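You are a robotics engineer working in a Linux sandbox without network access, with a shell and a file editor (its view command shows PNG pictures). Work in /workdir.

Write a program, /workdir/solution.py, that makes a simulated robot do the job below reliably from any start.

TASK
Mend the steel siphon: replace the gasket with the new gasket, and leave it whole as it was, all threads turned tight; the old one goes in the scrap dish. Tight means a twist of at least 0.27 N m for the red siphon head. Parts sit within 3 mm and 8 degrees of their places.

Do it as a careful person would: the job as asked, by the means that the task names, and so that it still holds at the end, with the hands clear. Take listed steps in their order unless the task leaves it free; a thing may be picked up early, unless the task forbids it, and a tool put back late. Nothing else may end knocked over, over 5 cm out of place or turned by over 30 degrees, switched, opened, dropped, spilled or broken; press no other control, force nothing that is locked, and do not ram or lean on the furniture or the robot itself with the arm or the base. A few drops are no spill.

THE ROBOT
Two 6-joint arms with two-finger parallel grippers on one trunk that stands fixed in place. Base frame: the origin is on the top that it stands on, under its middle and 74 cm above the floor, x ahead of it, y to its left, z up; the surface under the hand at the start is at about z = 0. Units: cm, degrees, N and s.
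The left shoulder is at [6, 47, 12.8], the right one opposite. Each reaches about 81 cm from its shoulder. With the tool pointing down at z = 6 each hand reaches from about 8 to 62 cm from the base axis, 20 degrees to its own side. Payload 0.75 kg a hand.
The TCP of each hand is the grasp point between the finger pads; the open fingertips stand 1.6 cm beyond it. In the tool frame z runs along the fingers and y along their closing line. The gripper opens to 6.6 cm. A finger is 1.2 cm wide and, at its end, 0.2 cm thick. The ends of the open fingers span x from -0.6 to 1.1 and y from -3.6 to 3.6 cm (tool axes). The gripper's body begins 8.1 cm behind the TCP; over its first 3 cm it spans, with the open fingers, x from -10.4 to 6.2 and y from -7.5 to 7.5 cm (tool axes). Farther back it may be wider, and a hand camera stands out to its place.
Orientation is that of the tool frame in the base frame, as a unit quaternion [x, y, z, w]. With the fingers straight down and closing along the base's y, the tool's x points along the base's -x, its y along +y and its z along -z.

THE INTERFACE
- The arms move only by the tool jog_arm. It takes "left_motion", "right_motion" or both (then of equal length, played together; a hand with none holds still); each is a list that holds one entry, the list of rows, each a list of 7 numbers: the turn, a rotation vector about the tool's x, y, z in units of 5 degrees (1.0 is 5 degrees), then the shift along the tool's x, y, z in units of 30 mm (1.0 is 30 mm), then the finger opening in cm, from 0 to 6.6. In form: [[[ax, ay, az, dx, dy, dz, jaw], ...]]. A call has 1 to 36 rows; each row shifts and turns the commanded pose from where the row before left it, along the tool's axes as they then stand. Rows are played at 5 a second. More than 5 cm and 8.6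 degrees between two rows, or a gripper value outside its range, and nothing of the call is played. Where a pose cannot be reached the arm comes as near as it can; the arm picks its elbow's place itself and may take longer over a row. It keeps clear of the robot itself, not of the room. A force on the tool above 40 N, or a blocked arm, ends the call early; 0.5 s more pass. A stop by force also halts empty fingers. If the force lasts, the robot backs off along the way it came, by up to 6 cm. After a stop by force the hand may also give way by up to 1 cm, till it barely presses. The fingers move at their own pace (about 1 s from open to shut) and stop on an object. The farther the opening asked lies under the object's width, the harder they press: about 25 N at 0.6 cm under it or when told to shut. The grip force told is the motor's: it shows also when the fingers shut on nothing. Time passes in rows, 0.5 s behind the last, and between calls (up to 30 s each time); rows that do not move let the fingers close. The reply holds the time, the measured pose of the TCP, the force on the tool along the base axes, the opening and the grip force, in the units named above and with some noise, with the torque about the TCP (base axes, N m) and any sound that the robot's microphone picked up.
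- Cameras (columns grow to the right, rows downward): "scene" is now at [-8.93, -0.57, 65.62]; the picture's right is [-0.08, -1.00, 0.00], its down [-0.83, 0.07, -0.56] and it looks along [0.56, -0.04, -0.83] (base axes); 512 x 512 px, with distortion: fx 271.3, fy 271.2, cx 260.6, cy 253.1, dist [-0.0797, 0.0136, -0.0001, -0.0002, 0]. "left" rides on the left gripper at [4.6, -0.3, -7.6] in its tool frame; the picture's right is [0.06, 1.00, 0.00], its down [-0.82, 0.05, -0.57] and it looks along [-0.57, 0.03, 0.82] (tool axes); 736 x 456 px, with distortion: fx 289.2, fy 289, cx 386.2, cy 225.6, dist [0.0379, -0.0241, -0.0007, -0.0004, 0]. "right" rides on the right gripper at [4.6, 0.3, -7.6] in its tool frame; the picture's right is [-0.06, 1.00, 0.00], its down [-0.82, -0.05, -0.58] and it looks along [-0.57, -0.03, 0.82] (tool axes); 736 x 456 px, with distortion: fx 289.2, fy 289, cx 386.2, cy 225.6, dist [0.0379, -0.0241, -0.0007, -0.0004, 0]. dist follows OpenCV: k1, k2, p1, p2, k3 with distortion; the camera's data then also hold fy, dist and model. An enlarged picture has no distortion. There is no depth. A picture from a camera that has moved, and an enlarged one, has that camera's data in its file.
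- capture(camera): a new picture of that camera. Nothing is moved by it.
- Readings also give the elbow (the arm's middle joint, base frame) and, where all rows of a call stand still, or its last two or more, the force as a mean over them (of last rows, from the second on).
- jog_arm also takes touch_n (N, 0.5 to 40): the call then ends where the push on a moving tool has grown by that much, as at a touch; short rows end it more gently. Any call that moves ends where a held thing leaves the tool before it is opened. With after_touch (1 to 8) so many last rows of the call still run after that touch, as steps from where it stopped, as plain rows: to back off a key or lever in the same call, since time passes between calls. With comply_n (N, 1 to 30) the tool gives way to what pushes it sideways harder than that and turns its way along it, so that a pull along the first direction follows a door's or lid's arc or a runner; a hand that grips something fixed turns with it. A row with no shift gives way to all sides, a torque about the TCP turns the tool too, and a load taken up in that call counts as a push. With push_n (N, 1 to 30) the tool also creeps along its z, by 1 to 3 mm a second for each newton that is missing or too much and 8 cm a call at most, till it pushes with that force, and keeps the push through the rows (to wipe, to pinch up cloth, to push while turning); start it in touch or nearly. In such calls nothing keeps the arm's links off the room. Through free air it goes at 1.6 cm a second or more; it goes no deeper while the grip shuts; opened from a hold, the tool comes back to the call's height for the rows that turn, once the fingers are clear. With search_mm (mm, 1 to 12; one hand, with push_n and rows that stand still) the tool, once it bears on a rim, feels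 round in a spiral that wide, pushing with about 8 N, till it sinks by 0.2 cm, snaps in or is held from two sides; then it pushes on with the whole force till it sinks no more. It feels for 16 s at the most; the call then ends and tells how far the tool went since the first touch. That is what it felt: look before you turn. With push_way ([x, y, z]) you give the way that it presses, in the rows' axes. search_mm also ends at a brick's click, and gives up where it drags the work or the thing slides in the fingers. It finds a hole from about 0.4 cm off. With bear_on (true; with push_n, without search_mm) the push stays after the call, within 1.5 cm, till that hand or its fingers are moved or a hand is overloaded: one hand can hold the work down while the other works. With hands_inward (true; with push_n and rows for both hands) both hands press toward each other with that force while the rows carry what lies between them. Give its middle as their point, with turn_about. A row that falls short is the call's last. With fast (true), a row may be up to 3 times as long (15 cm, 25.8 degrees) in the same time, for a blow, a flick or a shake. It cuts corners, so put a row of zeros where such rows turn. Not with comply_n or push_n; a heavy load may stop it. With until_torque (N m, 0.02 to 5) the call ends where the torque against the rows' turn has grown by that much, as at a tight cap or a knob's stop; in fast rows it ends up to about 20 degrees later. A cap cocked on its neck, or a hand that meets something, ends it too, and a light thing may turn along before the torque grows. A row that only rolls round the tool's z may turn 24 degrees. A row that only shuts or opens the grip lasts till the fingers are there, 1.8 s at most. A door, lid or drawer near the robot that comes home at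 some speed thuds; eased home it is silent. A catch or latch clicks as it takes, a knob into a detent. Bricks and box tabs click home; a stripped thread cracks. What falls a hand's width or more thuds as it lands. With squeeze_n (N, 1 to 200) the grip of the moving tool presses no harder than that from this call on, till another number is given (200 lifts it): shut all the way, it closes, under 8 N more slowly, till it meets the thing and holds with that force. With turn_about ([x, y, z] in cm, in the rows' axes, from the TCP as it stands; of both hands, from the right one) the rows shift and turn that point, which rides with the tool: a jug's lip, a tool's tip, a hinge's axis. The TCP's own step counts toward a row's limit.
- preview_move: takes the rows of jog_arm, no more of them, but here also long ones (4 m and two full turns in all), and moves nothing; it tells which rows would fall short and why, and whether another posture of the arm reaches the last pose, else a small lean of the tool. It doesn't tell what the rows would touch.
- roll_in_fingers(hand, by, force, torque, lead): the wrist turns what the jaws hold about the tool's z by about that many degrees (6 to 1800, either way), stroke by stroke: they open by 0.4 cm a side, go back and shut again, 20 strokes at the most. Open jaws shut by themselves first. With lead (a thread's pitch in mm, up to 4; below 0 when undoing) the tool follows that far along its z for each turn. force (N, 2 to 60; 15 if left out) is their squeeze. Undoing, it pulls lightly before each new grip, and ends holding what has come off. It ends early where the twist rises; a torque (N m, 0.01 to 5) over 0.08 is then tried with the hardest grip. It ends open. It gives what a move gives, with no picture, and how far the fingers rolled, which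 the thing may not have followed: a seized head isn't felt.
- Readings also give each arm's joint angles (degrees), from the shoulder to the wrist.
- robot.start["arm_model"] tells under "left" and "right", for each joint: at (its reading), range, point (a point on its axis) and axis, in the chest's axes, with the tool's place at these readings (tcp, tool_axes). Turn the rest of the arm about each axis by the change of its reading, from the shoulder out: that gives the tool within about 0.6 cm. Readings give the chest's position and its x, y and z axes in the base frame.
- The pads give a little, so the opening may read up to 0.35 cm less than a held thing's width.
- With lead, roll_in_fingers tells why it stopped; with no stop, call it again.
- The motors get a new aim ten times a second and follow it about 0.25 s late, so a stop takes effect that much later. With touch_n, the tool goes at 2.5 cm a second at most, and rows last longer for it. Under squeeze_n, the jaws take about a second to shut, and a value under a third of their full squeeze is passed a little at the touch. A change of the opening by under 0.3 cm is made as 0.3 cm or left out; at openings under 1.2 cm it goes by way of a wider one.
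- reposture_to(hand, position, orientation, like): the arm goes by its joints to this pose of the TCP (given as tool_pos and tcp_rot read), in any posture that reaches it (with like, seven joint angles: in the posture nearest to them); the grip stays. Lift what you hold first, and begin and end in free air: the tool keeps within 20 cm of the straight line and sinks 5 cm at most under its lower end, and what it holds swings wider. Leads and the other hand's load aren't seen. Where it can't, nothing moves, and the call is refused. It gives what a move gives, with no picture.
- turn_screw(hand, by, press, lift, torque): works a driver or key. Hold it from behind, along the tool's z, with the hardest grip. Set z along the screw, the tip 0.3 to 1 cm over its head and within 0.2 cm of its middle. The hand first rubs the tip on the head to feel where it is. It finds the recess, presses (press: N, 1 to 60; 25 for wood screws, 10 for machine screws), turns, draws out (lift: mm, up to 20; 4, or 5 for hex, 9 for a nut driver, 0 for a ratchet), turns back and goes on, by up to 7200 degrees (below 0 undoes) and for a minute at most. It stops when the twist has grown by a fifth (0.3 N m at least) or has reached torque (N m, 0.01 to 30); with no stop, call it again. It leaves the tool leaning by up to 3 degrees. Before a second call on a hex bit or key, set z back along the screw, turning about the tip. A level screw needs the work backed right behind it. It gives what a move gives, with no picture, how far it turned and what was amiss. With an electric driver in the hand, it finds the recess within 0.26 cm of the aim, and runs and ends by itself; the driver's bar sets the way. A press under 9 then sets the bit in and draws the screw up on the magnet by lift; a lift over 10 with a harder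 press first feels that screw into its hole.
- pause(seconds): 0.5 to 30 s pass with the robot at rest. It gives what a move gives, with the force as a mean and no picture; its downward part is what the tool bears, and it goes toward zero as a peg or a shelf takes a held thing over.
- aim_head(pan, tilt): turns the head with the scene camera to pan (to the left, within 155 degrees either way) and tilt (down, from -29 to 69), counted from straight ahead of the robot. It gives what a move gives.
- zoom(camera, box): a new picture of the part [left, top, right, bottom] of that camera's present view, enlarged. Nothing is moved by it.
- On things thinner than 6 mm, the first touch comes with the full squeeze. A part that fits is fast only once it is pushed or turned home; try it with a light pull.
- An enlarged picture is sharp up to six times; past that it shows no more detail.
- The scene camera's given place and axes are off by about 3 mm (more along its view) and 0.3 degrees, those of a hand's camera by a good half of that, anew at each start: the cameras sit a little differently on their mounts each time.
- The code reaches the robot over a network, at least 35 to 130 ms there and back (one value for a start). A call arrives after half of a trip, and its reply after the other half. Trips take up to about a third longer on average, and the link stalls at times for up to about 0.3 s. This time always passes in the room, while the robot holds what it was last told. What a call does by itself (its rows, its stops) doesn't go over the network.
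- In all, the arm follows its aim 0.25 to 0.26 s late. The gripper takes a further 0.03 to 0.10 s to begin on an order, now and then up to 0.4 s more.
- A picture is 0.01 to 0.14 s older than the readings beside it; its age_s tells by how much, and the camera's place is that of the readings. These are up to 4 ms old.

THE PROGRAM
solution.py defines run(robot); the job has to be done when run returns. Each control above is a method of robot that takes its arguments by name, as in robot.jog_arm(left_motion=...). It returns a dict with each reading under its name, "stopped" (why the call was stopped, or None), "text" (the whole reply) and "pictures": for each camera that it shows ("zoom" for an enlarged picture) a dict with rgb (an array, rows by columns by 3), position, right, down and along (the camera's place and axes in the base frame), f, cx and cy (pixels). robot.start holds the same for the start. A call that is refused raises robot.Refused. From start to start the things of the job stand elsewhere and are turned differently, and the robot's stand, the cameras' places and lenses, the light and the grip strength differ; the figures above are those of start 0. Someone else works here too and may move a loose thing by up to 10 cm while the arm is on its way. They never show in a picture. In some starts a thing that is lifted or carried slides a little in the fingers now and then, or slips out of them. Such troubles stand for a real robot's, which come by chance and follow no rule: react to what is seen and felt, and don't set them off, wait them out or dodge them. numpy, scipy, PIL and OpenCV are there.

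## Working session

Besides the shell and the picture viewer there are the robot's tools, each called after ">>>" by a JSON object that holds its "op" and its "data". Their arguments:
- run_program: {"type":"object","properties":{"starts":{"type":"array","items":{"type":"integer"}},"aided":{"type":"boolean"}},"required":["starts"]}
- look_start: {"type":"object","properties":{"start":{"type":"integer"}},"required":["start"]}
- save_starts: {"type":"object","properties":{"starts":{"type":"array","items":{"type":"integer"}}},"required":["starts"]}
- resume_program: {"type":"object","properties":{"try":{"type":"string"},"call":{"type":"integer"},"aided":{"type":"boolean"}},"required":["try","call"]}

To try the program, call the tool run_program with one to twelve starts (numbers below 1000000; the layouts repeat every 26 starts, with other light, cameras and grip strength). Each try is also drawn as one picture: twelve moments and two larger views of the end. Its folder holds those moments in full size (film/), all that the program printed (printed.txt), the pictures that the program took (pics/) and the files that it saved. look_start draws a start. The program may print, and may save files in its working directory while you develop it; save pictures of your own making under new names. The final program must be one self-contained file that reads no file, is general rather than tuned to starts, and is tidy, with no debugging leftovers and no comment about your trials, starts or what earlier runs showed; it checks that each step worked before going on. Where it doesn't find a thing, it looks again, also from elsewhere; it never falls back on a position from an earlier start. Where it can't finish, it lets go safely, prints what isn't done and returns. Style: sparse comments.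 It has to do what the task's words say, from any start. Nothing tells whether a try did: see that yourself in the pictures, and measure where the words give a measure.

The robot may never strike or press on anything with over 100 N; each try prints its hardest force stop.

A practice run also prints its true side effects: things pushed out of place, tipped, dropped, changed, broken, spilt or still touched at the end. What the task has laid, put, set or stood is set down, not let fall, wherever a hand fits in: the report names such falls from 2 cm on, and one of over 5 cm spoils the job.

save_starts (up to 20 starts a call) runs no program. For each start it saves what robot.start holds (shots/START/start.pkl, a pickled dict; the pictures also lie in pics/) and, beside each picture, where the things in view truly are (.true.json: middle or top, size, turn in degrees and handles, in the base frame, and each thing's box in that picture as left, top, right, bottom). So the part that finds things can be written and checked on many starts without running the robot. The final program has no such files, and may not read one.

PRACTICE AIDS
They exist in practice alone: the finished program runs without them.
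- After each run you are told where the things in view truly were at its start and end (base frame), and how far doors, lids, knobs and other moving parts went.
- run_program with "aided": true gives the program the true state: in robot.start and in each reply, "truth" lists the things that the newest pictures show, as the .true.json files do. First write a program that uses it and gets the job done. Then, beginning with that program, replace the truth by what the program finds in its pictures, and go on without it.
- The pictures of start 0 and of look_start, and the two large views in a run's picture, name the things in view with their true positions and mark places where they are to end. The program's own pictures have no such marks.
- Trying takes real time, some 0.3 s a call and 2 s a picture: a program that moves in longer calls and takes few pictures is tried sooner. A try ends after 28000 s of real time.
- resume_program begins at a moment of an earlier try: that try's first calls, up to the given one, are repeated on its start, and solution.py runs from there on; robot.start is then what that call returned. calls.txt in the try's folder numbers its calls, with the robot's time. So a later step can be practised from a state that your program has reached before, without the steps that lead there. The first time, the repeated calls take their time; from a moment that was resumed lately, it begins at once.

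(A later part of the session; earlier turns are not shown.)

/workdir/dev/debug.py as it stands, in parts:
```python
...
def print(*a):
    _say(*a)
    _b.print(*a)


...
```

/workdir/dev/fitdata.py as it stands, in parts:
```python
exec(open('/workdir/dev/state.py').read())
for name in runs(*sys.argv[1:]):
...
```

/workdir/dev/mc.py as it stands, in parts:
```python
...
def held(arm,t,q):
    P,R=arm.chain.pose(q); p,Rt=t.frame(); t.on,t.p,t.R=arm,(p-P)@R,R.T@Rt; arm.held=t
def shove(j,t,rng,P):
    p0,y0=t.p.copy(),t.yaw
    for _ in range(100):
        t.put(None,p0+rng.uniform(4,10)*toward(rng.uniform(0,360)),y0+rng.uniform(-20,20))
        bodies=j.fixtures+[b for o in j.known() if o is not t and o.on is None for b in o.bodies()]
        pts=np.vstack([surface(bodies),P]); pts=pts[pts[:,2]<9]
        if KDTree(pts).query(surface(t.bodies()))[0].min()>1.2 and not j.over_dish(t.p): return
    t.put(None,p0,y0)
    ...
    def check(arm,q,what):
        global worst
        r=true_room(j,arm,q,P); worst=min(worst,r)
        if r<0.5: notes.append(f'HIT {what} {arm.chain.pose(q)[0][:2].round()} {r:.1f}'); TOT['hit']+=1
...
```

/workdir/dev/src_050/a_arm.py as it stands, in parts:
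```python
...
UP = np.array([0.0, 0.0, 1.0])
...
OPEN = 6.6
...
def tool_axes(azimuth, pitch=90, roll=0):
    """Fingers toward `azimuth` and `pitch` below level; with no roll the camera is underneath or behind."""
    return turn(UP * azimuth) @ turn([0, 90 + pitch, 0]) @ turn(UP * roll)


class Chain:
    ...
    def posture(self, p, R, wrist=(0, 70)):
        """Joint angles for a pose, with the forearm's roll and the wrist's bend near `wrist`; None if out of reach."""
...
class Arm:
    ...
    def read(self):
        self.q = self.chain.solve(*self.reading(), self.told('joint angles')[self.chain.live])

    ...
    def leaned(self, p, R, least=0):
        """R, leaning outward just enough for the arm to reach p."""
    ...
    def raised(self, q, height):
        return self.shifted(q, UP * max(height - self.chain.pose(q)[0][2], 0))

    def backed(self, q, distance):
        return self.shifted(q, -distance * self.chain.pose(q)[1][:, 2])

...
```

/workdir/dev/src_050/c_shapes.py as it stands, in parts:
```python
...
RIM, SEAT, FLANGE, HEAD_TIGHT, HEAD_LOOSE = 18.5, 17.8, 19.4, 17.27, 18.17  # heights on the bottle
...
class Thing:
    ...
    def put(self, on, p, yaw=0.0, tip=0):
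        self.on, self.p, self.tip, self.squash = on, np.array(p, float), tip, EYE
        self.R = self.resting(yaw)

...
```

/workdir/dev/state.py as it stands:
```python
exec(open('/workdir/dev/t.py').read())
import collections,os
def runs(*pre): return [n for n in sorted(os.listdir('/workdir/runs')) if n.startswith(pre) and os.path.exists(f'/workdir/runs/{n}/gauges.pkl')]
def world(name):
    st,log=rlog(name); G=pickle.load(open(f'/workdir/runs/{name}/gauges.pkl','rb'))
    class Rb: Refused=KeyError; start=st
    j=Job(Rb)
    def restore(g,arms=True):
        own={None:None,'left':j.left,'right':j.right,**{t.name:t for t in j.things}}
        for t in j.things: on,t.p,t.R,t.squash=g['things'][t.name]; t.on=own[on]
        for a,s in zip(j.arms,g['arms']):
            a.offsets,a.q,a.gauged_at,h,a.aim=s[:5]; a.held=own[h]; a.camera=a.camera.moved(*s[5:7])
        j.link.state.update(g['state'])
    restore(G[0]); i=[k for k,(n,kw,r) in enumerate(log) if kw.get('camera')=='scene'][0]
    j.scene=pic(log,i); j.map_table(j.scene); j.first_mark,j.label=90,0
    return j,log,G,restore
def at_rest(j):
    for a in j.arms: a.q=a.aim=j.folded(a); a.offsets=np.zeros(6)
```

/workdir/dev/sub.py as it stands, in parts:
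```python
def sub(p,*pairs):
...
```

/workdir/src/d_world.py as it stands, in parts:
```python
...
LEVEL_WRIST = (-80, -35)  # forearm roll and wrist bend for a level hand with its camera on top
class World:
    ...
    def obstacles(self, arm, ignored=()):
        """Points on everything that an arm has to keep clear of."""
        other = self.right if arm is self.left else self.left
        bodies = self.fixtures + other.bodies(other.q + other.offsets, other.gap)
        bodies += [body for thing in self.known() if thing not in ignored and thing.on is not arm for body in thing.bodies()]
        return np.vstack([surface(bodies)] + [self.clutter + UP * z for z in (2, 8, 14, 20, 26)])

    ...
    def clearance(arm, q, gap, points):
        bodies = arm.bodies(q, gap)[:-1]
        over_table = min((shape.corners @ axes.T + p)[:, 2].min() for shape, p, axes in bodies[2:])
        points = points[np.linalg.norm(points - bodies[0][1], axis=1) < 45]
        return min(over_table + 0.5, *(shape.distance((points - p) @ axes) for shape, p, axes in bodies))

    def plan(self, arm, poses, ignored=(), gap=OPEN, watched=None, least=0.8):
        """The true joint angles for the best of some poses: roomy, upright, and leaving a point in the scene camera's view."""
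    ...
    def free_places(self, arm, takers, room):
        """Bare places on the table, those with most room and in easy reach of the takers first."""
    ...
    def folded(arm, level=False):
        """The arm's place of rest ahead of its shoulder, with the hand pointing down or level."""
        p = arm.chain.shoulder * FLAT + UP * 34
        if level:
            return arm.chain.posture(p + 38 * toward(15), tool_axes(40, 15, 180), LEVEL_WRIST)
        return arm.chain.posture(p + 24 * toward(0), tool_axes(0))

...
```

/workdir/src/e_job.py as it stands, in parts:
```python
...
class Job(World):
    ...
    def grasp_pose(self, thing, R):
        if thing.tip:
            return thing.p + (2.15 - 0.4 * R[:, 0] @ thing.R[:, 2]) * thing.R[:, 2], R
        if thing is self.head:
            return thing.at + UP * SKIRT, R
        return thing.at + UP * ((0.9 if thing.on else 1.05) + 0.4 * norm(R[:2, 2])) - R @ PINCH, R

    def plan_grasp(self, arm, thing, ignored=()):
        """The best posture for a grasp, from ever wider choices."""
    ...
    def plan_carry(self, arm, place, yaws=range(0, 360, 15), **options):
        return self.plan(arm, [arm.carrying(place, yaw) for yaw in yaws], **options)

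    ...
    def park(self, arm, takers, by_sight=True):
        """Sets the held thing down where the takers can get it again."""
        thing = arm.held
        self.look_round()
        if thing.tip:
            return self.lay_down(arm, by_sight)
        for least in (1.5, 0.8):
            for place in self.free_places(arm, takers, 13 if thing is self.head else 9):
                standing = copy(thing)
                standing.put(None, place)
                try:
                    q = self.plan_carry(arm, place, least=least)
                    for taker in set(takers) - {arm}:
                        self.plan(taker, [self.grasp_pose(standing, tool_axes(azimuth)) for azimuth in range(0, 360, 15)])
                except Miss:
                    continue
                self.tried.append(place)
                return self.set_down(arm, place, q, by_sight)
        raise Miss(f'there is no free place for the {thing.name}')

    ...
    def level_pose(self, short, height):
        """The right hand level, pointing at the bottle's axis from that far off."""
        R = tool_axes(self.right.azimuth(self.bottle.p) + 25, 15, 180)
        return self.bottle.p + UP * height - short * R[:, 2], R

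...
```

```bash
cd /workdir; grep -n "STEP\|While\|slip" runs/051_start156/debug.txt | cut -c1-200; grep -c noplan runs/05[01]_*/debug.txt | tr '\n' ' '; cat dev/mock.py | head -120
```

```text
1:0 STEP finding the parts 0 22:44:03
2:9 STEP taking the head off 7 22:44:14
28:While taking the head off: the head slipped out of the left hand.
29:194 STEP taking the head off 277 22:50:07
36:252 STEP lifting the dip tube out 347 22:51:45
41:277 STEP taking the old gasket out 387 22:52:44
60:344 STEP fitting the new gasket 479 22:57:00
71:415 STEP putting the dip tube back 570 23:01:22
76:448 STEP putting the head on 613 23:03:24
84:516 STEP tightening the head 731 23:07:19
99:label -170 undone -3 680 STEP putting the old gasket in the dish 969 23:13:45
runs/050_start121/debug.txt:5 runs/050_start142/debug.txt:20 runs/050_start143/debug.txt:5 runs/050_start144/debug.txt:5 runs/050_start145/debug.txt:3 runs/050_start146/debug.txt:20 runs/050_start147/debug.txt:6 runs/050_start148/debug.txt:2 runs/050_start149/debug.txt:19 runs/050_start150/debug.txt:2 runs/050_start151/debug.txt:3 runs/050_start152/debug.txt:2 runs/051_start142/debug.txt:19 runs/051_start145/debug.txt:5 runs/051_start148/debug.txt:3 runs/051_start149/debug.txt:19 runs/051_start152/debug.txt:2 runs/051_start153/debug.txt:3 runs/051_start154/debug.txt:3 runs/051_start155/debug.txt:6 runs/051_start156/debug.txt:5 runs/051_start157/debug.txt:144 runs/051_start158/debug.txt:4 runs/051_start159/debug.txt:4 """Kinematic mock with an ideal 'vision', to exercise the Python paths: python3 dev/mock.py start [fail probability] [seed]"""
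import sys,pickle,os,random,json
import numpy as np
start=int(sys.argv[1]); PF=float(sys.argv[2]) if len(sys.argv)>2 else 0; random.seed(int(sys.argv[3]) if len(sys.argv)>3 else 0)
text=open('/workdir/solution.py').read()
cut=text.index('import time as _time') if 'import time as _time' in text else len(text)
ns={}; exec(compile(text[:cut],'solution.py','exec'),ns); globals().update({k:v for k,v in ns.items() if k[0]!='_'})
os.makedirs('/tmp/mock',exist_ok=True); os.chdir('/tmp/mock')
S=pickle.load(open(f'/workdir/shots/{start}/start.pkl','rb'))
J={}
_init=Job.__init__
def init(self,r): _init(self,r); J['j']=self
Job.__init__=init
Arm.lead=lambda s,q: np.zeros(6)
Arm.calibrate_camera=lambda s: None
real_match=World.match; phase={'real':True}
def match(self,views,things,sought,spreads,reach,*a):
    if phase['real']: return real_match(self,views,things,sought,spreads,reach,*a)
    for t in sought: assert t in things,t.name
    for t in things: t.bodies({o:np.zeros(6) for o in spreads})
    return {o:np.zeros(6) for o in spreads},(0.2 if random.random()<PF else 0.9)
World.match=match
_map=World.map_table
def mp(self,v): _map(self,v); phase['real']=False
World.map_table=mp
def label(self): return 180.0
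World.label_heading=label
def empty(s):
    if s.old.on is s.bottle or s.new.on is s.bottle: return random.random()<PF
    return random.random()<0.5
World.neck_empty=empty
World.align_scene=lambda s: None
World.bottle_lifted=lambda s: random.random()<PF
_blobs=View.blobs
View.blobs=lambda s,*a: _blobs(s,*a) if phase['real'] else [J['j'].dish.p+9*(random.random()<PF)]
_spot=World.spot
def spot(self,thing,view,*a):
    if phase['real']: return _spot(self,thing,view,*a)
    if thing.on and thing is self.head and J.get('head') is False: return False
    if thing.p is None:
        if J.setdefault(thing.name,random.random()<0.5): return False
        thing.put(None,[14+random.random()*3,-3 if thing is self.old else 20,0])
        if thing is self.head and random.random()<0.7:
            thing.lay(thing.p,random.random()*360,random.choice(STANCES[1:])); print('HEAD LIES',thing.tip)
    return random.random()>(0.5 if thing.on else PF)
World.spot=spot
class Rb:
    class Refused(Exception): pass
    start=S; clock=0; n=0
    def __init__(s):
        s.ch={a:Chain(S['arm_model'][a],np.array(S['chest position'],float)) for a in ('left','right')}
        s.cmd={a:(np.array(S[a+'_tool_pos'],float),Rotation.from_quat(S[a+'_tcp_rot']).as_matrix()) for a in s.ch}
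        s.q={a:s.ch[a].solve(*s.cmd[a],np.array(S[a+'_joint angles'])[s.ch[a].live]) for a in s.ch}
        s.gap={a:6.6 for a in s.ch}; s.cam={a:View(S['pictures'][a]).seen_from(*s.cmd[a]) for a in s.ch}
    def reply(s,stopped=None):
        r={'stopped':stopped,'text':'','clock':s.clock}; j=J['j']
        for a,c in s.ch.items():
            p,R=c.pose(s.q[a]); q=np.zeros(7); q[c.live]=s.q[a]
            tw=0.15+max(0,(30-j.undone)*0.014) if j.mark is not None else 0
            r.update({a+'_tool_pos':p,a+'_tcp_rot':Rotation.from_matrix(R).as_quat(),a+'_joint angles':q,a+'_finger_gap':s.gap[a],a+'_moment':[0,0,tw],a+'_gripper_force':0,a+'_ft_force':[0,0,0]})
        return r
    def jog_arm(s,left_motion=None,right_motion=None,**k):
        a='left' if left_motion else 'right'; rows=(left_motion or right_motion)[0]; j=J['j']; arm=j.left if a=='left' else j.right
        assert 1<=len(rows)<=36; s.clock+=0.2*len(rows)+0.6; s.n+=1
        for r in rows:
            lim=3 if k.get('fast') else 1
            assert norm(r[:3])*5<=8.6*lim and norm(r[3:6])*3<=5*lim and 0<=r[6]<=6.6,r
            p,R=s.cmd[a]; p,R=s.cmd[a]=p+R@np.array(r[3:6])*3,R@turn(np.array(r[:3])*5)
            if arm.held and arm.load.any() and arm.held is j.old: p=p+UP
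            if arm.held:
                floor=arm.held.rest_z if hasattr(arm.held,'rest_z') else 0
                if arm.held is j.tube: floor=FLANGE
                if arm.held.tip: floor=3.1
                p=p+UP*max(0,floor-(p+R@arm.held.p)[2])
            s.q[a]=s.ch[a].solve(p,R,s.q[a])
            if norm(s.ch[a].pose(s.q[a])[0]-p)>0.5: print('UNREACHED',a,p)
            if r[6]>0: s.gap[a]=r[6]
            elif s.gap[a]>0.5 and not arm.held and s.prev.get(a,1)>0:
                t=min(j.known(),key=lambda t: norm(t.at+UP*(4 if t is j.head else 1)-p)+99*(t.width==0)); s.gap[a]=t.width if random.random()>PF else 0
            s.prev[a]=r[6]
        if arm.held is j.head and os.environ.get('DROP') and J.setdefault('n',[0]).__iadd__([0]).__len__()==int(os.environ['DROP']): s.gap[a]=0; J['head']=False; return s.reply('left the tool')
        if arm.held and random.random()<PF/float(os.environ.get('SL',10)): s.gap[a]=0; return s.reply('left the tool')
        if random.random()<PF/30: s.cmd[a]=s.ch[a].pose(s.q[a]); return s.reply('force')
        return s.reply()
    prev={}
    def reposture_to(s,hand,position,orientation,like):
        s.cmd[hand]=np.array(position),Rotation.from_quat(orientation).as_matrix(); s.q[hand]=s.ch[hand].solve(*s.cmd[hand],np.array(like)[s.ch[hand].live]); s.clock+=2
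        return s.reply()
    def aim_head(s,**k): return s.reply()
    def pause(s,**k): return s.reply()
    def capture(s,camera,box=None):
        d=dict(S['pictures'][camera])
        if camera!='scene':
            v=s.cam[camera].carried(*s.ch[camera].pose(s.q[camera])); d.update(position=v.p,right=v.R[0],down=v.R[1],along=v.R[2])
        if box is not None: assert 0<=box[0]<box[2]<=d['rgb'].shape[1] and 0<=box[1]<box[3]<=d['rgb'].shape[0],box
        return {'pictures':{camera:d,'zoom':d}}
    zoom=capture
if cut<len(text): exec(compile('\n'*text[:cut].count('\n')+text[cut:],'solution.py','exec'),ns)
r=Rb(); ns['run'](r); print('clock',round(r.clock),'jogs',r.n,[a.held and a.held.name for a in J['j'].arms])
```

```bash
cd /workdir; export OMP_NUM_THREADS=1; cat > /tmp/p1.py <<'EOF'
exec(open('/workdir/dev/state.py').read())
j,log,G,restore=world('051_start157')
for k,g in enumerate(G): print(k,g.get('n'),{n:(v[0],None if v[1] is None else v[1].round(1)) for n,v in g['things'].items() if n in('old gasket','head')}) if k>12 else 0
g=[g for g in G if g['things']['old gasket'][0]=='left'][0]; restore(g)
print(j.left.at,j.right.at)
R=j.right
for place in ([12.33,4.5,0],[12.33,0,0],[10.8,9,0],[28.8,-9,0],[24.3,-6,0]):
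    st=copy(j.old); st.put(None,np.array(place))
    pts=j.obstacles(R)
    res=[]
    for az in range(0,360,30):
        p,Rr=j.grasp_pose(st,tool_axes(az)); q=R.chain.posture(p,Rr)
        if q is None: res.append('-'); continue
        above=R.backed(q,6); way=[q,R.backed(q,3)]+[R.raised(above,z) for z in np.linspace(0,31,8)]
        w2=list(np.linspace(way[-1],j.folded(R),21)[1:5])
        res.append(f'{q[5]:.0f}:{j.clearance(R,q,OPEN,pts):.1f}/{min(j.clearance(R,s,OPEN,pts) for s in way):.1f}/{min(j.clearance(R,s,OPEN,pts) for s in w2):.1f}')
    print(place,res)
EOF
python3 /tmp/p1.py; sed -n 1,60p runs/051_start157/debug.txt | grep -n "STEP\|plan" | cut -c1-150; sed -n 25,36p runs/051_start156/debug.txt | cut -c1-220
```

```text
13 241 {'head': (None, array([17.7, 17.6,  0. ])), 'old gasket': ('bottle', array([-0. ,  0. , 17.7]))}
14 244 {'head': (None, array([17.7, 17.6,  0. ])), 'old gasket': ('bottle', array([-0. ,  0. , 17.8]))}
15 302 {'head': (None, array([17.7, 17.6,  0. ])), 'old gasket': ('left', array([0.4, 0. , 2.2]))}
16 328 {'head': (None, array([17.6, 17.8,  0. ])), 'old gasket': (None, array([11.7,  7.5,  0. ]))}
17 335 {'head': (None, array([17.6, 17.8,  0. ])), 'old gasket': (None, array([11.7,  7.5,  0. ]))}
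18 342 {'head': (None, array([17.6, 17.8,  0. ])), 'old gasket': (None, array([11.7,  7.5,  0. ]))}
19 362 {'head': (None, array([17.6, 17.8,  0. ])), 'old gasket': (None, array([11.7,  7.5,  0. ]))}
[11.69  7.34  8.15] [ 54.22 -20.12  37.99]
[12.33, 4.5, 0] ['83:-2.5/-3.0/0.1', '53:-2.4/-2.8/0.2', '23:-2.5/-2.7/0.1', '-7:-2.5/-2.7/-0.0', '-37:-2.5/-2.5/1.0', '-67:-2.5/-2.5/1.8', '-97:-2.7/-2.7/0.6', '-127:-2.7/-2.7/0.0', '-157:-2.7/-2.7/0.4', '-', '143:-2.4/-3.0/1.3', '113:-2.4/-3.0/1.4']
[12.33, 0, 0] ['82:-3.3/-3.3/0.5', '52:-3.2/-3.2/0.7', '22:-3.1/-3.1/1.7', '-8:-3.0/-3.0/3.3', '-37:-2.9/-2.9/3.6', '-67:-2.7/-2.7/2.8', '-97:-2.8/-2.8/1.1', '-127:-2.7/-2.7/0.8', '-158:-2.9/-2.9/1.0', '-', '142:-3.0/-3.0/3.6', '112:-3.1/-3.1/2.3']
[10.8, 9, 0] ['85:-2.5/-2.5/-0.7', '55:-2.5/-2.5/0.1', '25:-2.5/-2.5/-0.1', '-5:-2.5/-2.5/-0.4', '-35:-2.5/-2.5/-0.2', '-65:-2.5/-2.5/-0.7', '-95:-2.5/-2.5/-0.6', '-125:-2.5/-2.5/-0.1', '-155:-2.5/-2.5/0.3', '-', '145:-2.5/-2.5/-0.6', '115:-2.5/-2.5/-0.6']
[28.8, -9, 0] ['59:1.5/1.4/12.2', '29:1.2/1.1/12.7', '-1:1.9/1.9/12.1', '-31:-0.9/-0.9/9.8', '-61:-0.7/-0.7/11.0', '-91:1.7/1.7/11.1', '-121:1.4/1.3/11.1', '-151:1.2/1.2/11.3', '-', '149:3.1/3.1/12.2', '119:2.8/2.8/14.8', '89:2.2/2.2/12.4']
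[24.3, -6, 0] ['65:-1.0/-1.0/8.7', '36:-0.8/-0.9/8.5', '6:-1.7/-1.7/8.8', '-24:-1.7/-1.7/8.4', '-54:-0.5/-0.5/9.7', '-84:-1.0/-1.0/9.4', '-114:-1.0/-1.0/9.7', '-144:-0.5/-0.5/8.5', '-', '156:0.1/0.1/8.4', '126:0.9/0.9/10.1', '95:-1.0/-1.0/9.7']
1:0 STEP finding the parts 0 22:44:03
2:9 STEP taking the head off 7 22:44:15
28:182 plan left [17.92 18.03  2.57] [ 68.   5. 126.   0.  49.  53.] tilt 0 0.1s
30:208 STEP lifting the dip tube out 285 22:50:27
35:231 STEP taking the old gasket out 323 22:51:32
37:233 plan left [25.7   4.76 19.94] [65. 22. 65. -0. 93.  5.] tilt 0 0.1s
41:w[-1 0.05] w[-3 0.22] w[-3 0.44] w[-1 0.88] 264 plan left [11.61  4.59  2.15] [  83.   23.   98.   -0.   58. -112.] tilt 0 0.1s
42:264 noplan right [12.33  4.5   2.35]
43:264 plan left [10.71  8.66  2.15] [ 83.  17. 109.   0.  54.  23.] tilt 0 0.1s
44:264 noplan right [10.83  9.    2.35]
45:264 plan left [11.66 -0.21  2.15] [ 83.  31.  85.   0.  64. -67.] tilt 0 0.1s
46:264 noplan right [12.33  0.    2.35]
47:264 noplan left [28.83 -8.82  2.16]
48:264 noplan left [6.4  9.01 2.15]
49:264 noplan left [15.4   9.01  2.15]
50:264 noplan left [24.4  -5.99  2.15]
51:264 noplan left [ 31.65 -11.42   2.11]
52:264 plan left [-3.21 13.84  2.15] [ 106.   11.  119.   -0.   51. -134.] tilt 0 0.1s
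53:264 noplan right [-2.67 13.5   2.35]
54:264 noplan left [ 28.63 -14.26   2.06]
55:264 noplan left [ 1.9  10.51  2.15]
56:264 noplan left [  0.42 -13.27   2.14]
57:264 plan left [11.61  4.59  2.15] [  83.   23.   98.   -0.   58. -112.] tilt 0 0.1s
58:264 noplan right [12.33  4.5   2.35]
59:264 plan left [10.71  8.66  2.15] [ 83.  17. 109.   0.  54.  23.] tilt 0 0.1s
60:264 noplan right [10.83  9.    2.35]
171 gauge 1.0 bottle[.02 -.08 0 0 0 0] left[-.01 0 0 -.13 -.01 .06] head[0 0 .03 0 0 -.11]
label -180 undone 1095 179 shut head 5.14 26.3 err [.07 -.13 -.07] [-.02 -.10 -.08]
181 turn 15 undone 1110 M -0.06 err [0 -.06 .03] 5.14
While taking the head off: the head slipped out of the left hand.
194 STEP taking the head off 277 22:50:07
205 gauge 1.0 bottle[-.06 .09 0 0 0 0] left[.04 .12 -.04 -.10 .23 -.18] head[0 0 -.01 0 0 -1.54]
213 gauge 1.0 bottle[.02 -.01 0 0 0 0] left[-.01 0 -.01 .01 -.03 .12] head[0 0 0 0 0 .13]
label -179 undone 1109 221 shut head 5.14 25.9 err [.05 .05 -.05] [-.09 -.10 -.06]
223 turn 15 undone 1124 M -0.43 err [.03 -.15 -.35] 5.14
228 plan left [ 2.97 17.93  2.74] [ 96.   2. 130.  -0.  48.  -9.] tilt 0 0.1s
237 gauge 0.81 bottle[-.01 .02 0 0 0 0] left[-.04 -.06 .01 .12 .57 .74] head[-.16 .01 -.07 -.17 -.63 .89]
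252 STEP lifting the dip tube out 347 22:51:45
```

```bash
cd /workdir; export OMP_NUM_THREADS=1; cat > /tmp/p1.py <<'EOF'
exec(open('/workdir/dev/state.py').read())
j,log,G,restore=world('051_start157')
g=[g for g in G if g['things']['old gasket'][0]=='left'][0]; restore(g)
for n,kw,r in log[:264]:
    if not isinstance(r,str): j.link.state.update(r)
j.left.read()
print(j.left.at,j.right.at)
R=j.right
for rest in (0,1):
  if rest: j.left.q=j.folded(j.left)
  for place in ([12.33,4.5,0],[12.33,0,0],[10.8,9,0],[28.8,-9,0],[24.3,-6,0]):
    st=copy(j.old); st.put(None,np.array(place))
    pts=j.obstacles(R)
    res=[]
    for az in range(0,360,30):
        p,Rr=j.grasp_pose(st,tool_axes(az)); q=R.chain.posture(p,Rr)
        if q is None: res.append('-'); continue
        above=R.backed(q,6); way=[q,R.backed(q,3)]+[R.raised(above,z) for z in np.linspace(0,31,8)]
        w2=list(np.linspace(way[-1],j.folded(R),21)[1:5])
        res.append(f'{q[5]:.0f}:{j.clearance(R,q,OPEN,pts):.1f}/{min(j.clearance(R,s,OPEN,pts) for s in way):.1f}/{min(j.clearance(R,s,OPEN,pts) for s in w2):.1f}')
    print(place,res)
EOF
python3 /tmp/p1.py
```

```text
[25.51  4.87 25.98] [ 54.22 -20.12  37.99]
[12.33, 4.5, 0] ['83:-1.8/-1.8/-1.2', '53:-0.6/-1.4/-1.6', '23:0.1/-0.3/-1.5', '-7:0.4/-1.2/-1.4', '-37:0.5/-0.7/-1.5', '-67:1.6/0.9/-1.4', '-97:0.5/-0.4/-1.4', '-127:1.3/0.8/-1.2', '-157:0.5/-0.4/-1.3', '-', '143:0.2/-0.9/-1.3', '113:-0.1/-1.3/-1.4']
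[12.33, 0, 0] ['82:-0.6/-1.3/-1.2', '52:-1.3/-1.7/-1.4', '22:0.8/0.1/-1.6', '-8:0.6/-0.6/-1.5', '-37:0.4/-0.7/-1.5', '-67:1.6/-0.3/-1.6', '-97:0.5/0.5/-1.2', '-127:1.7/0.5/-1.2', '-158:0.8/0.3/-1.1', '-', '142:0.9/-0.7/-1.5', '112:1.0/-0.4/-1.2']
[10.8, 9, 0] ['85:-0.6/-1.3/-1.6', '55:2.1/-0.8/-1.6', '25:1.8/-0.3/-1.7', '-5:1.8/-0.4/-1.8', '-35:1.8/1.7/-1.3', '-65:1.8/1.3/-1.6', '-95:1.9/1.2/-1.0', '-125:0.5/0.5/-1.2', '-155:1.8/-0.2/-1.5', '-', '145:2.0/1.7/-1.7', '115:-0.6/-1.6/-1.7']
[28.8, -9, 0] ['59:1.5/-1.5/-1.5', '29:1.2/-1.3/-1.6', '-1:1.9/-1.2/0.4', '-31:-0.9/-0.9/1.6', '-61:-0.7/-1.2/1.2', '-91:1.7/-1.7/-0.6', '-121:1.4/-1.5/-1.3', '-151:1.2/-0.9/-1.4', '-', '149:3.1/-0.9/-0.8', '119:2.8/-0.6/0.4', '89:2.2/-1.7/-0.7']
[24.3, -6, 0] ['65:-1.0/-1.5/-1.5', '36:-0.8/-0.9/-0.8', '6:-1.7/-1.7/0.1', '-24:-1.7/-1.9/-1.1', '-54:-0.5/-1.3/-1.1', '-84:-1.0/-1.4/-1.2', '-114:-1.0/-1.1/-1.5', '-144:-0.5/-0.9/-1.2', '-', '156:0.1/-1.7/-0.8', '126:0.9/-1.1/-1.2', '95:-1.0/-1.4/-1.5']
[12.33, 4.5, 0] ['83:-1.8/-1.8/11.4', '53:-0.6/-0.6/11.3', '23:0.1/0.1/10.5', '-7:0.4/0.4/11.3', '-37:0.5/0.5/11.3', '-67:1.6/1.6/10.3', '-97:0.5/0.5/10.2', '-127:1.3/1.3/10.2', '-157:0.5/0.5/10.9', '-', '143:0.2/0.1/11.5', '113:-0.1/-0.1/11.4']
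[12.33, 0, 0] ['82:-0.6/-0.6/11.8', '52:-1.3/-1.3/11.7', '22:0.8/0.8/10.5', '-8:0.6/0.6/11.8', '-37:0.4/0.4/11.2', '-67:1.6/1.5/9.4', '-97:0.5/0.5/10.9', '-127:1.7/1.7/9.2', '-158:0.8/0.8/11.3', '-', '142:0.9/0.9/11.2', '112:1.0/1.0/11.8']
[10.8, 9, 0] ['85:-0.6/-0.6/10.1', '55:2.1/2.1/10.0', '25:1.8/1.7/10.2', '-5:1.8/1.7/9.3', '-35:1.8/1.8/10.3', '-65:1.8/1.8/9.8', '-95:1.9/1.9/9.0', '-125:0.5/0.5/9.7', '-155:1.8/1.8/9.0', '-', '145:2.0/2.0/10.6', '115:-0.6/-0.6/10.6']
[28.8, -9, 0] ['59:1.5/1.4/14.1', '29:1.2/1.1/14.5', '-1:1.9/1.9/12.1', '-31:-0.9/-0.9/15.4', '-61:-0.7/-0.7/15.8', '-91:1.7/1.7/14.2', '-121:1.4/1.3/13.4', '-151:1.2/1.2/14.7', '-', '149:3.1/3.1/15.1', '119:2.8/2.8/15.3', '89:2.2/2.2/12.4']
[24.3, -6, 0] ['65:-1.0/-1.0/11.2', '36:-0.8/-0.9/11.2', '6:-1.7/-1.7/11.3', '-24:-1.7/-1.7/13.6', '-54:-0.5/-0.5/13.0', '-84:-1.0/-1.0/11.2', '-114:-1.0/-1.0/11.2', '-144:-0.5/-0.5/11.2', '-', '156:0.1/0.1/13.5', '126:0.9/0.9/12.1', '95:-1.0/-1.0/11.2']
```

```bash
cd /workdir; cat dev/mc.py; ls shots | tr '\n' ' '; nproc; cat dev/mocks.sh
```

```text
exec(open('/workdir/dev/state.py').read())
def leaflet(k):
    t=truth(k).get('leaflet')
    if t is None: return np.array([[999.,0,0]])
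    c=np.array(t['centre'])*FLAT; a=toward(t['yaw']); b=toward(t['yaw']+90)
    return np.array([c+u*a+s*9.65*(1-z/26.5)*b+z*UP for u in np.linspace(-21,21,29) for z in np.linspace(0,26.5,16) for s in (-1,1)])
def true_room(j,arm,q,P):
    above=arm.backed(q,6); way=[q,arm.backed(q,3)]+[arm.raised(above,z) for z in np.linspace(0,31,8)]
    return min(min(shape.distance((P-p)@axes) for shape,p,axes in arm.bodies(s,OPEN)[:-1]) for s in way)
def held(arm,t,q):
    P,R=arm.chain.pose(q); p,Rt=t.frame(); t.on,t.p,t.R=arm,(p-P)@R,R.T@Rt; arm.held=t
def shove(j,t,rng,P):
    p0,y0=t.p.copy(),t.yaw
    for _ in range(100):
        t.put(None,p0+rng.uniform(4,10)*toward(rng.uniform(0,360)),y0+rng.uniform(-20,20))
        bodies=j.fixtures+[b for o in j.known() if o is not t and o.on is None for b in o.bodies()]
        pts=np.vstack([surface(bodies),P]); pts=pts[pts[:,2]<9]
        if KDTree(pts).query(surface(t.bodies()))[0].min()>1.2 and not j.over_dish(t.p): return
    t.put(None,p0,y0)
N=int(os.environ.get('N',4)); rng=np.random.default_rng(int(os.environ.get('SEED',0))); seen=set(); TOT=collections.Counter()
for name in runs(*sys.argv[1:])[::-1]:
    k=int(name.split('start')[1])%26
    if k in seen and not os.environ.get('ALL'): continue
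    seen.add(k); j,log,G,restore=world(name); P=leaflet(k); L,Rr=j.left,j.right; notes=[]; worst=99; first=''
    j.look_round=lambda: None
    def set_down(arm,place,q):
        check(arm,q,'park '+arm.held.name); arm.held.put(None,place,j.yaw_at(arm,q)); arm.held=None
    def check(arm,q,what):
        global worst
        r=true_room(j,arm,q,P); worst=min(worst,r)
        if r<0.5: notes.append(f'HIT {what} {arm.chain.pose(q)[0][:2].round()} {r:.1f}'); TOT['hit']+=1
    j.set_down=set_down
    for n in range(N):
        restore(G[1]); at_rest(j); j.tried=[]; TOT['n']+=1
        try:
            what='park head'; j.head.put(j.bottle,UP*HEAD_LOOSE,105); held(L,j.head,L.chain.posture(j.head.at+UP*SKIRT,L.leaned(j.head.at+UP*SKIRT,tool_axes(-75))))
            j.tube.put(j.bottle,UP*FLANGE); j.old.put(j.bottle,UP*SEAT); j.park(L,[L])
            j.tube.on=j.tube.p=None
            what='old in neck'; q=j.plan_grasp(L,j.old,[j.bottle]); check(L,q,what); held(L,j.old,q)
            what='park old'; j.park(L,j.arms)
            if n==0: first=f'head{j.head.p[:2].round()} old{j.old.p[:2].round()}'
            if n: shove(j,j.new,rng,P)
            what='pick new'; q=j.plan_grasp(L,j.new); check(L,q,what); held(L,j.new,q)
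            what='fit new'; rim=j.bottle.p+UP*RIM; q=j.plan_carry(L,rim+UP,gap=3.2,watched=rim); check(L,q,what); L.held=None; j.new.put(j.bottle,UP*SEAT)
            what='seat'; j.plan_grasp(L,j.new,[j.bottle]); j.tube.put(j.bottle,UP*FLANGE)
            if n: shove(j,j.head,rng,P)
            for again in range(3):
                what='pick head'; Rr.q=j.folded(Rr,True); q=j.plan_grasp(L,j.head); check(L,q,what); held(L,j.head,q)
                Rr.q=Rr.chain.posture(*j.level_pose(15,23.5),LEVEL_WRIST)
                try: what='fit head'; q=j.plan_carry(L,j.bottle.p+UP*HEAD_LOOSE,[90],ignored=(j.bottle,j.tube,j.new)); break
                except Miss:
                    if again==2: raise
                    what='repark head'; TOT['repark']+=1; j.park(L,[L])
            L.held=None; j.head.put(j.bottle,UP*HEAD_TIGHT,90); at_rest(j)
            if n: shove(j,j.old,rng,P)
            what='pick old'
            try: q=j.plan_grasp(Rr,j.old)
            except Miss:
                TOT['pass']+=1; what='pass old'; q=j.plan_grasp(L,j.old); check(L,q,what); held(L,j.old,q); j.park(L,j.arms); what='pick passed'; q=j.plan_grasp(Rr,j.old)
            check(Rr,q,what); held(Rr,j.old,q)
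            what='dish'; j.plan_carry(Rr,j.dish.p+UP*DISH_FLOOR); Rr.held=None
        except Miss as m:
            t={'new':j.new,'head':j.head}.get(what.split()[-1],j.old)
            notes.append(f'MISS{n} {what} {t.at[:2].round()}'); TOT['miss']+=1
    print(k,name[4:],'b',j.bottle.p[:2].round(),first,f'worst {worst:.1f}',notes or '',flush=True)
print(dict(TOT))
0 1 10 11 12 13 14 15 16 17 18 19 2 20 21 22 23 24 25 3 4 5 6 7 8 9 2
cd /workdir; export OMP_NUM_THREADS=1
for s in 0 3 5; do python3 dev/mock.py $s 2>&1 | tail -2 | cut -c1-200 & done; wait; for k in 1 2 3 4; do python3 dev/mock.py $k ${1:-0.1} $k 2>&1 | tail -2 | cut -c1-200 & done; wait
```

```bash
cd /workdir; export OMP_NUM_THREADS=1; cat > /tmp/e.py <<'EOF'
import sys; sys.path.insert(0,'/workdir/dev')
from sub import sub
sub('/workdir/src/d_world.py',
("""        other = self.right if arm is self.left else self.left
        bodies = self.fixtures + other.bodies(other.q + other.offsets, other.gap)
""","""        others = [other for other in self.arms if other not in (arm, *ignored)]
        bodies = self.fixtures + [body for other in others for body in other.bodies(other.q + other.offsets, other.gap)]
"""))
sub('/workdir/src/e_job.py',
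("""        for least in (1.5, 0.8):
            for place in self.free_places(arm, takers, 13 if thing is self.head else 9):
                standing = copy(thing)
                standing.put(None, place)
                try:
                    q = self.plan_carry(arm, place, least=least)
                    for taker in set(takers) - {arm}:
                        self.plan(taker, [self.grasp_pose(standing, tool_axes(azimuth)) for azimuth in range(0, 360, 15)])
""","""        for least, hands in ((1.5, takers), (0.8, takers), (0.8, [arm])):
            for place in self.free_places(arm, hands, 13 if thing is self.head else 9):
                standing = copy(thing)
                standing.put(None, place)
                grasps = [self.grasp_pose(standing, tool_axes(azimuth)) for azimuth in range(0, 360, 15)]
                try:
                    q = self.plan_carry(arm, place, least=least)
                    for taker in set(hands) - {arm}:
                        self.plan(taker, grasps, (arm, thing))
"""),
('''"""Sets the held thing down where the takers can get it again."""''','''"""Sets the held thing down where the takers can get it again, or else at least this hand."""'''))
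sub('/workdir/dev/mc.py',
("""j.tube.put(j.bottle,UP*FLANGE); j.old.put(j.bottle,UP*SEAT); j.park(L,[L])
            j.tube.on=j.tube.p=None
            what='old in neck'; q=j.plan_grasp(L,j.old,[j.bottle]); check(L,q,what); held(L,j.old,q)
            what='park old'; j.park(L,j.arms)""",
"""j.tube.put(j.bottle,UP*FLANGE); j.old.put(j.bottle,UP*SEAT); L.q=L.backed(L.chain.posture(j.bottle.p+UP*22,L.leaned(j.bottle.p+UP*22,tool_axes(-75))),7); j.park(L,[L]); L.q=j.folded(L)
            q=Rr.chain.posture(*j.level_pose(0.5,FLANGE+0.75),LEVEL_WRIST); held(Rr,j.tube,q); Rr.q=Rr.chain.posture(*j.level_pose(0.5,FLANGE+18.2),LEVEL_WRIST)-40*np.eye(6)[0]
            what='old in neck'; q=j.plan_grasp(L,j.old,[j.bottle]); check(L,q,what); held(L,j.old,q); L.q=L.backed(q,6)
            what='park old'; j.park(L,j.arms)"""),
("j.tube.put(j.bottle,UP*FLANGE)\n            if n: shove(j,j.head","j.tube.put(j.bottle,UP*FLANGE); Rr.held=None; L.q=j.folded(L)\n            if n: shove(j,j.head"),
("check(L,q,what); held(L,j.old,q); j.park(L,j.arms); what='pick passed'","check(L,q,what); held(L,j.old,q); L.q=L.backed(q,6); j.park(L,j.arms); L.q=j.folded(L); what='pick passed'"),
("def set_down(arm,place,q):","def set_down(arm,place,q,*a):"),
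("what='repark head'; TOT['repark']+=1; j.park(L,[L])","what='repark head'; TOT['repark']+=1; j.park(L,[L]); L.q=j.folded(L)"),
)
EOF
python3 /tmp/e.py; (ALL=1 N=3 timeout 550 python3 dev/mc.py 051 > /tmp/mc1.txt 2>&1 &  ALL=1 N=3 timeout 550 python3 dev/mc.py 050 > /tmp/mc2.txt 2>&1; wait); cat /tmp/mc1.txt /tmp/mc2.txt | cut -c1-220
```

```text
3 start159 b [21. 10.] head[ 8. 10.] old[14. -4.] worst 8.6 
2 start158 b [31. 10.] head[12. 14.] old[27. -4.] worst 11.7 
1 start157 b [26.  5.] head[16. 21.] old[12.  6.] worst 99.0 
0 start156 b [26.  5.] head[ 3. 18.] old[14. -4.] worst 6.0 
25 start155 b [20. 10.] head[27. 50.] old[14. -3.] worst 3.5 
24 start154 b [20. 10.] head[ 3. 18.] old[14. -4.] worst 6.1 
23 start153 b [20. 10.] head[ 4. 15.] old[10. -4.] worst 13.4 
22 start152 b [26.  5.] head[ 9. 16.] old[14. -2.] worst 99.0 
19 start149 b [30.  5.] head[ 6. 18.] old[14.  4.] worst 99.0 
18 start148 b [21.  0.] head[10. 14.] old[ 10. -10.] worst 12.2 
15 start145 b [26. 10.] head[ 9. 16.] old[15.  0.] worst 11.2 
12 start142 b [21.  5.] head[ 4. 20.] old[12. -6.] worst 6.3 
{'n': 36}
22 start152 b [26.  5.] head[ 9. 16.] old[14. -2.] worst 99.0 
21 start151 b [25.  5.] head[12. 18.] old[14. -4.] worst 9.5 
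20 start150 b [21. 10.] head[ 6. 12.] old[10. -4.] worst 8.5 
19 start149 b [30.  5.] head[ 6. 18.] old[14.  4.] worst 99.0 
18 start148 b [21.  0.] head[10. 14.] old[ 10. -10.] worst 11.9 
17 start147 b [21. 10.] head[ 2. 18.] old[14. -2.] worst 6.0 
16 start146 b [26. 10.] head[-3. 21.] old[14.  3.] worst 11.3 
15 start145 b [26. 10.] head[ 8. 16.] old[15.  0.] worst 11.2 
14 start144 b [21.  5.] head[ 3. 18.] old[  3. -14.] worst 7.3 
13 start143 b [30. 10.] head[ 4. 18.] old[14.  6.] worst 13.1 
12 start142 b [21.  5.] head[ 4. 20.] old[12. -6.] worst 6.3 
17 start121 b [21. 10.] head[ 2. 18.] old[14. -2.] worst 9.5 
{'n': 36}
```

```bash
cd /workdir; export OMP_NUM_THREADS=1; ls runs | cut -c1-3 | sort -u | tr '\n' ' '; echo; for r in 037 038 039 040 041 042 043 044 045 046 047; do echo -n "$r:$(ls runs/${r}_*/gauges.pkl 2>/dev/null | wc -l) "; done; echo; (ALL=1 N=4 SEED=1 timeout 570 python3 dev/mc.py 037 038 039 > /tmp/mc1.txt 2>&1 &  ALL=1 N=4 SEED=2 timeout 570 python3 dev/mc.py 040 041 043 044 045 > /tmp/mc2.txt 2>&1; wait); cat /tmp/mc1.txt /tmp/mc2.txt | cut -c1-200
```

```text
002 004 005 006 007 008 009 010 011 012 013 014 015 016 017 018 019 020 021 022 023 024 025 026 027 028 029 030 031 032 033 034 035 036 037 038 039 040 041 042 043 044 045 046 047 048 049 050 051 
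037:12 038:1 039:12 040:1 041:1 042:0 043:12 044:1 045:1 046:0 047:0 
16 start94 b [26. 10.] head[-3. 21.] old[14.  3.] worst 11.5 
15 start93 b [26. 10.] head[ 8. 16.] old[14.  2.] worst 10.3 
14 start92 b [21.  5.] head[ 2. 18.] old[ 9. 10.] worst 8.2 
13 start91 b [30. 10.] head[ 4. 18.] old[14.  6.] worst 13.1 
12 start90 b [21.  5.] head[ 4. 18.] old[12. -6.] worst 8.7 
11 start89 b [31.  9.] head[30. 46.] old[14.  4.] worst 4.6 ['MISS2 pick head [39. 47.]']
10 start88 b [31. 10.] head[34. 50.] old[12.  8.] worst 99.0 
9 start87 b [31. 10.] head[30. 46.] old[18.  3.] worst 99.0 ['MISS2 pick head [38. 43.]']
8 start86 b [26.  5.] head[12. 18.] old[14. -2.] worst 6.3 
7 start85 b [25. 10.] head[ 6. 18.] old[14.  2.] worst 8.4 
6 start84 b [20. -0.] head[ 8. 16.] old[ 14. -12.] worst 9.6 
4 start82 b [20. 10.] head[ 3. 18.] old[14. -4.] worst 1.5 
4 start82 b [20. 10.] head[ 3. 18.] old[14. -4.] worst 1.7 
5 start83 b [20. 10.] head[-3. 21.] old[14. -2.] worst 13.1 
4 start82 b [20. 10.] head[ 3. 18.] old[14. -4.] worst 1.6 
3 start81 b [21. 10.] head[ 8. 10.] old[14. -4.] worst 9.2 
2 start80 b [31. 10.] head[12. 14.] old[27. -4.] worst 11.2 
1 start79 b [26.  5.] head[18. 18.] old[12.  8.] worst 99.0 
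0 start78 b [26.  5.] head[ 3. 18.] old[14. -4.] worst 13.4 
25 start77 b [20. 10.] head[27. 50.] old[15. -3.] worst 3.2 
24 start76 b [20. 10.] head[ 3. 18.] old[14. -4.] worst 8.3 
23 start75 b [21. 10.] head[ 4. 16.] old[12.  0.] worst 12.9 
22 start74 b [26.  5.] head[ 9. 16.] old[14. -2.] worst 99.0 
20 start72 b [21. 10.] head[ 6. 12.] old[  6. -14.] worst 7.8 
13 start65 b [31. 10.] head[ 4. 18.] old[14.  6.] worst 12.4 
{'n': 100, 'pass': 1, 'miss': 2}
24 start102 b [21. 10.] head[ 3. 18.] old[14. -4.] worst 5.1 
24 start102 b [21. 10.] head[ 3. 18.] old[14. -4.] worst 5.2 
13 start117 b [30. 10.] head[ 4. 18.] old[14.  6.] worst 13.1 
12 start116 b [21.  5.] head[ 4. 20.] old[12. -6.] worst 6.4 
11 start115 b [31. 10.] head[14.  9.] old[12. -6.] worst 17.0 
10 start114 b [31. 10.] head[12. 12.] old[  9. -10.] worst 99.0 
9 start113 b [31. 10.] head[30. 46.] old[18.  3.] worst 99.0 ['MISS1 pick head [38. 49.]']
8 start112 b [25.  5.] head[14. 20.] old[14. -2.] worst 4.0 
7 start111 b [25. 10.] head[ 6. 18.] old[14.  2.] worst 5.5 
6 start110 b [21. -0.] head[ 8. 16.] old[ 14. -12.] worst 10.4 
5 start109 b [20. 10.] head[-3. 21.] old[14. -2.] worst 11.7 
4 start108 b [20. 10.] head[ 4. 20.] old[14. -4.] worst 1.2 
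3 start107 b [21. 10.] head[ 8. 10.] old[14. -4.] worst 8.8 
24 start102 b [21. 10.] head[ 3. 18.] old[14. -4.] worst 5.2 
16 start94 b [26. 10.] head[-3. 21.] old[14.  3.] worst 11.3 
16 start94 b [26. 10.] head[-3. 21.] old[14.  3.] worst 11.1 
{'n': 64, 'miss': 1}
```

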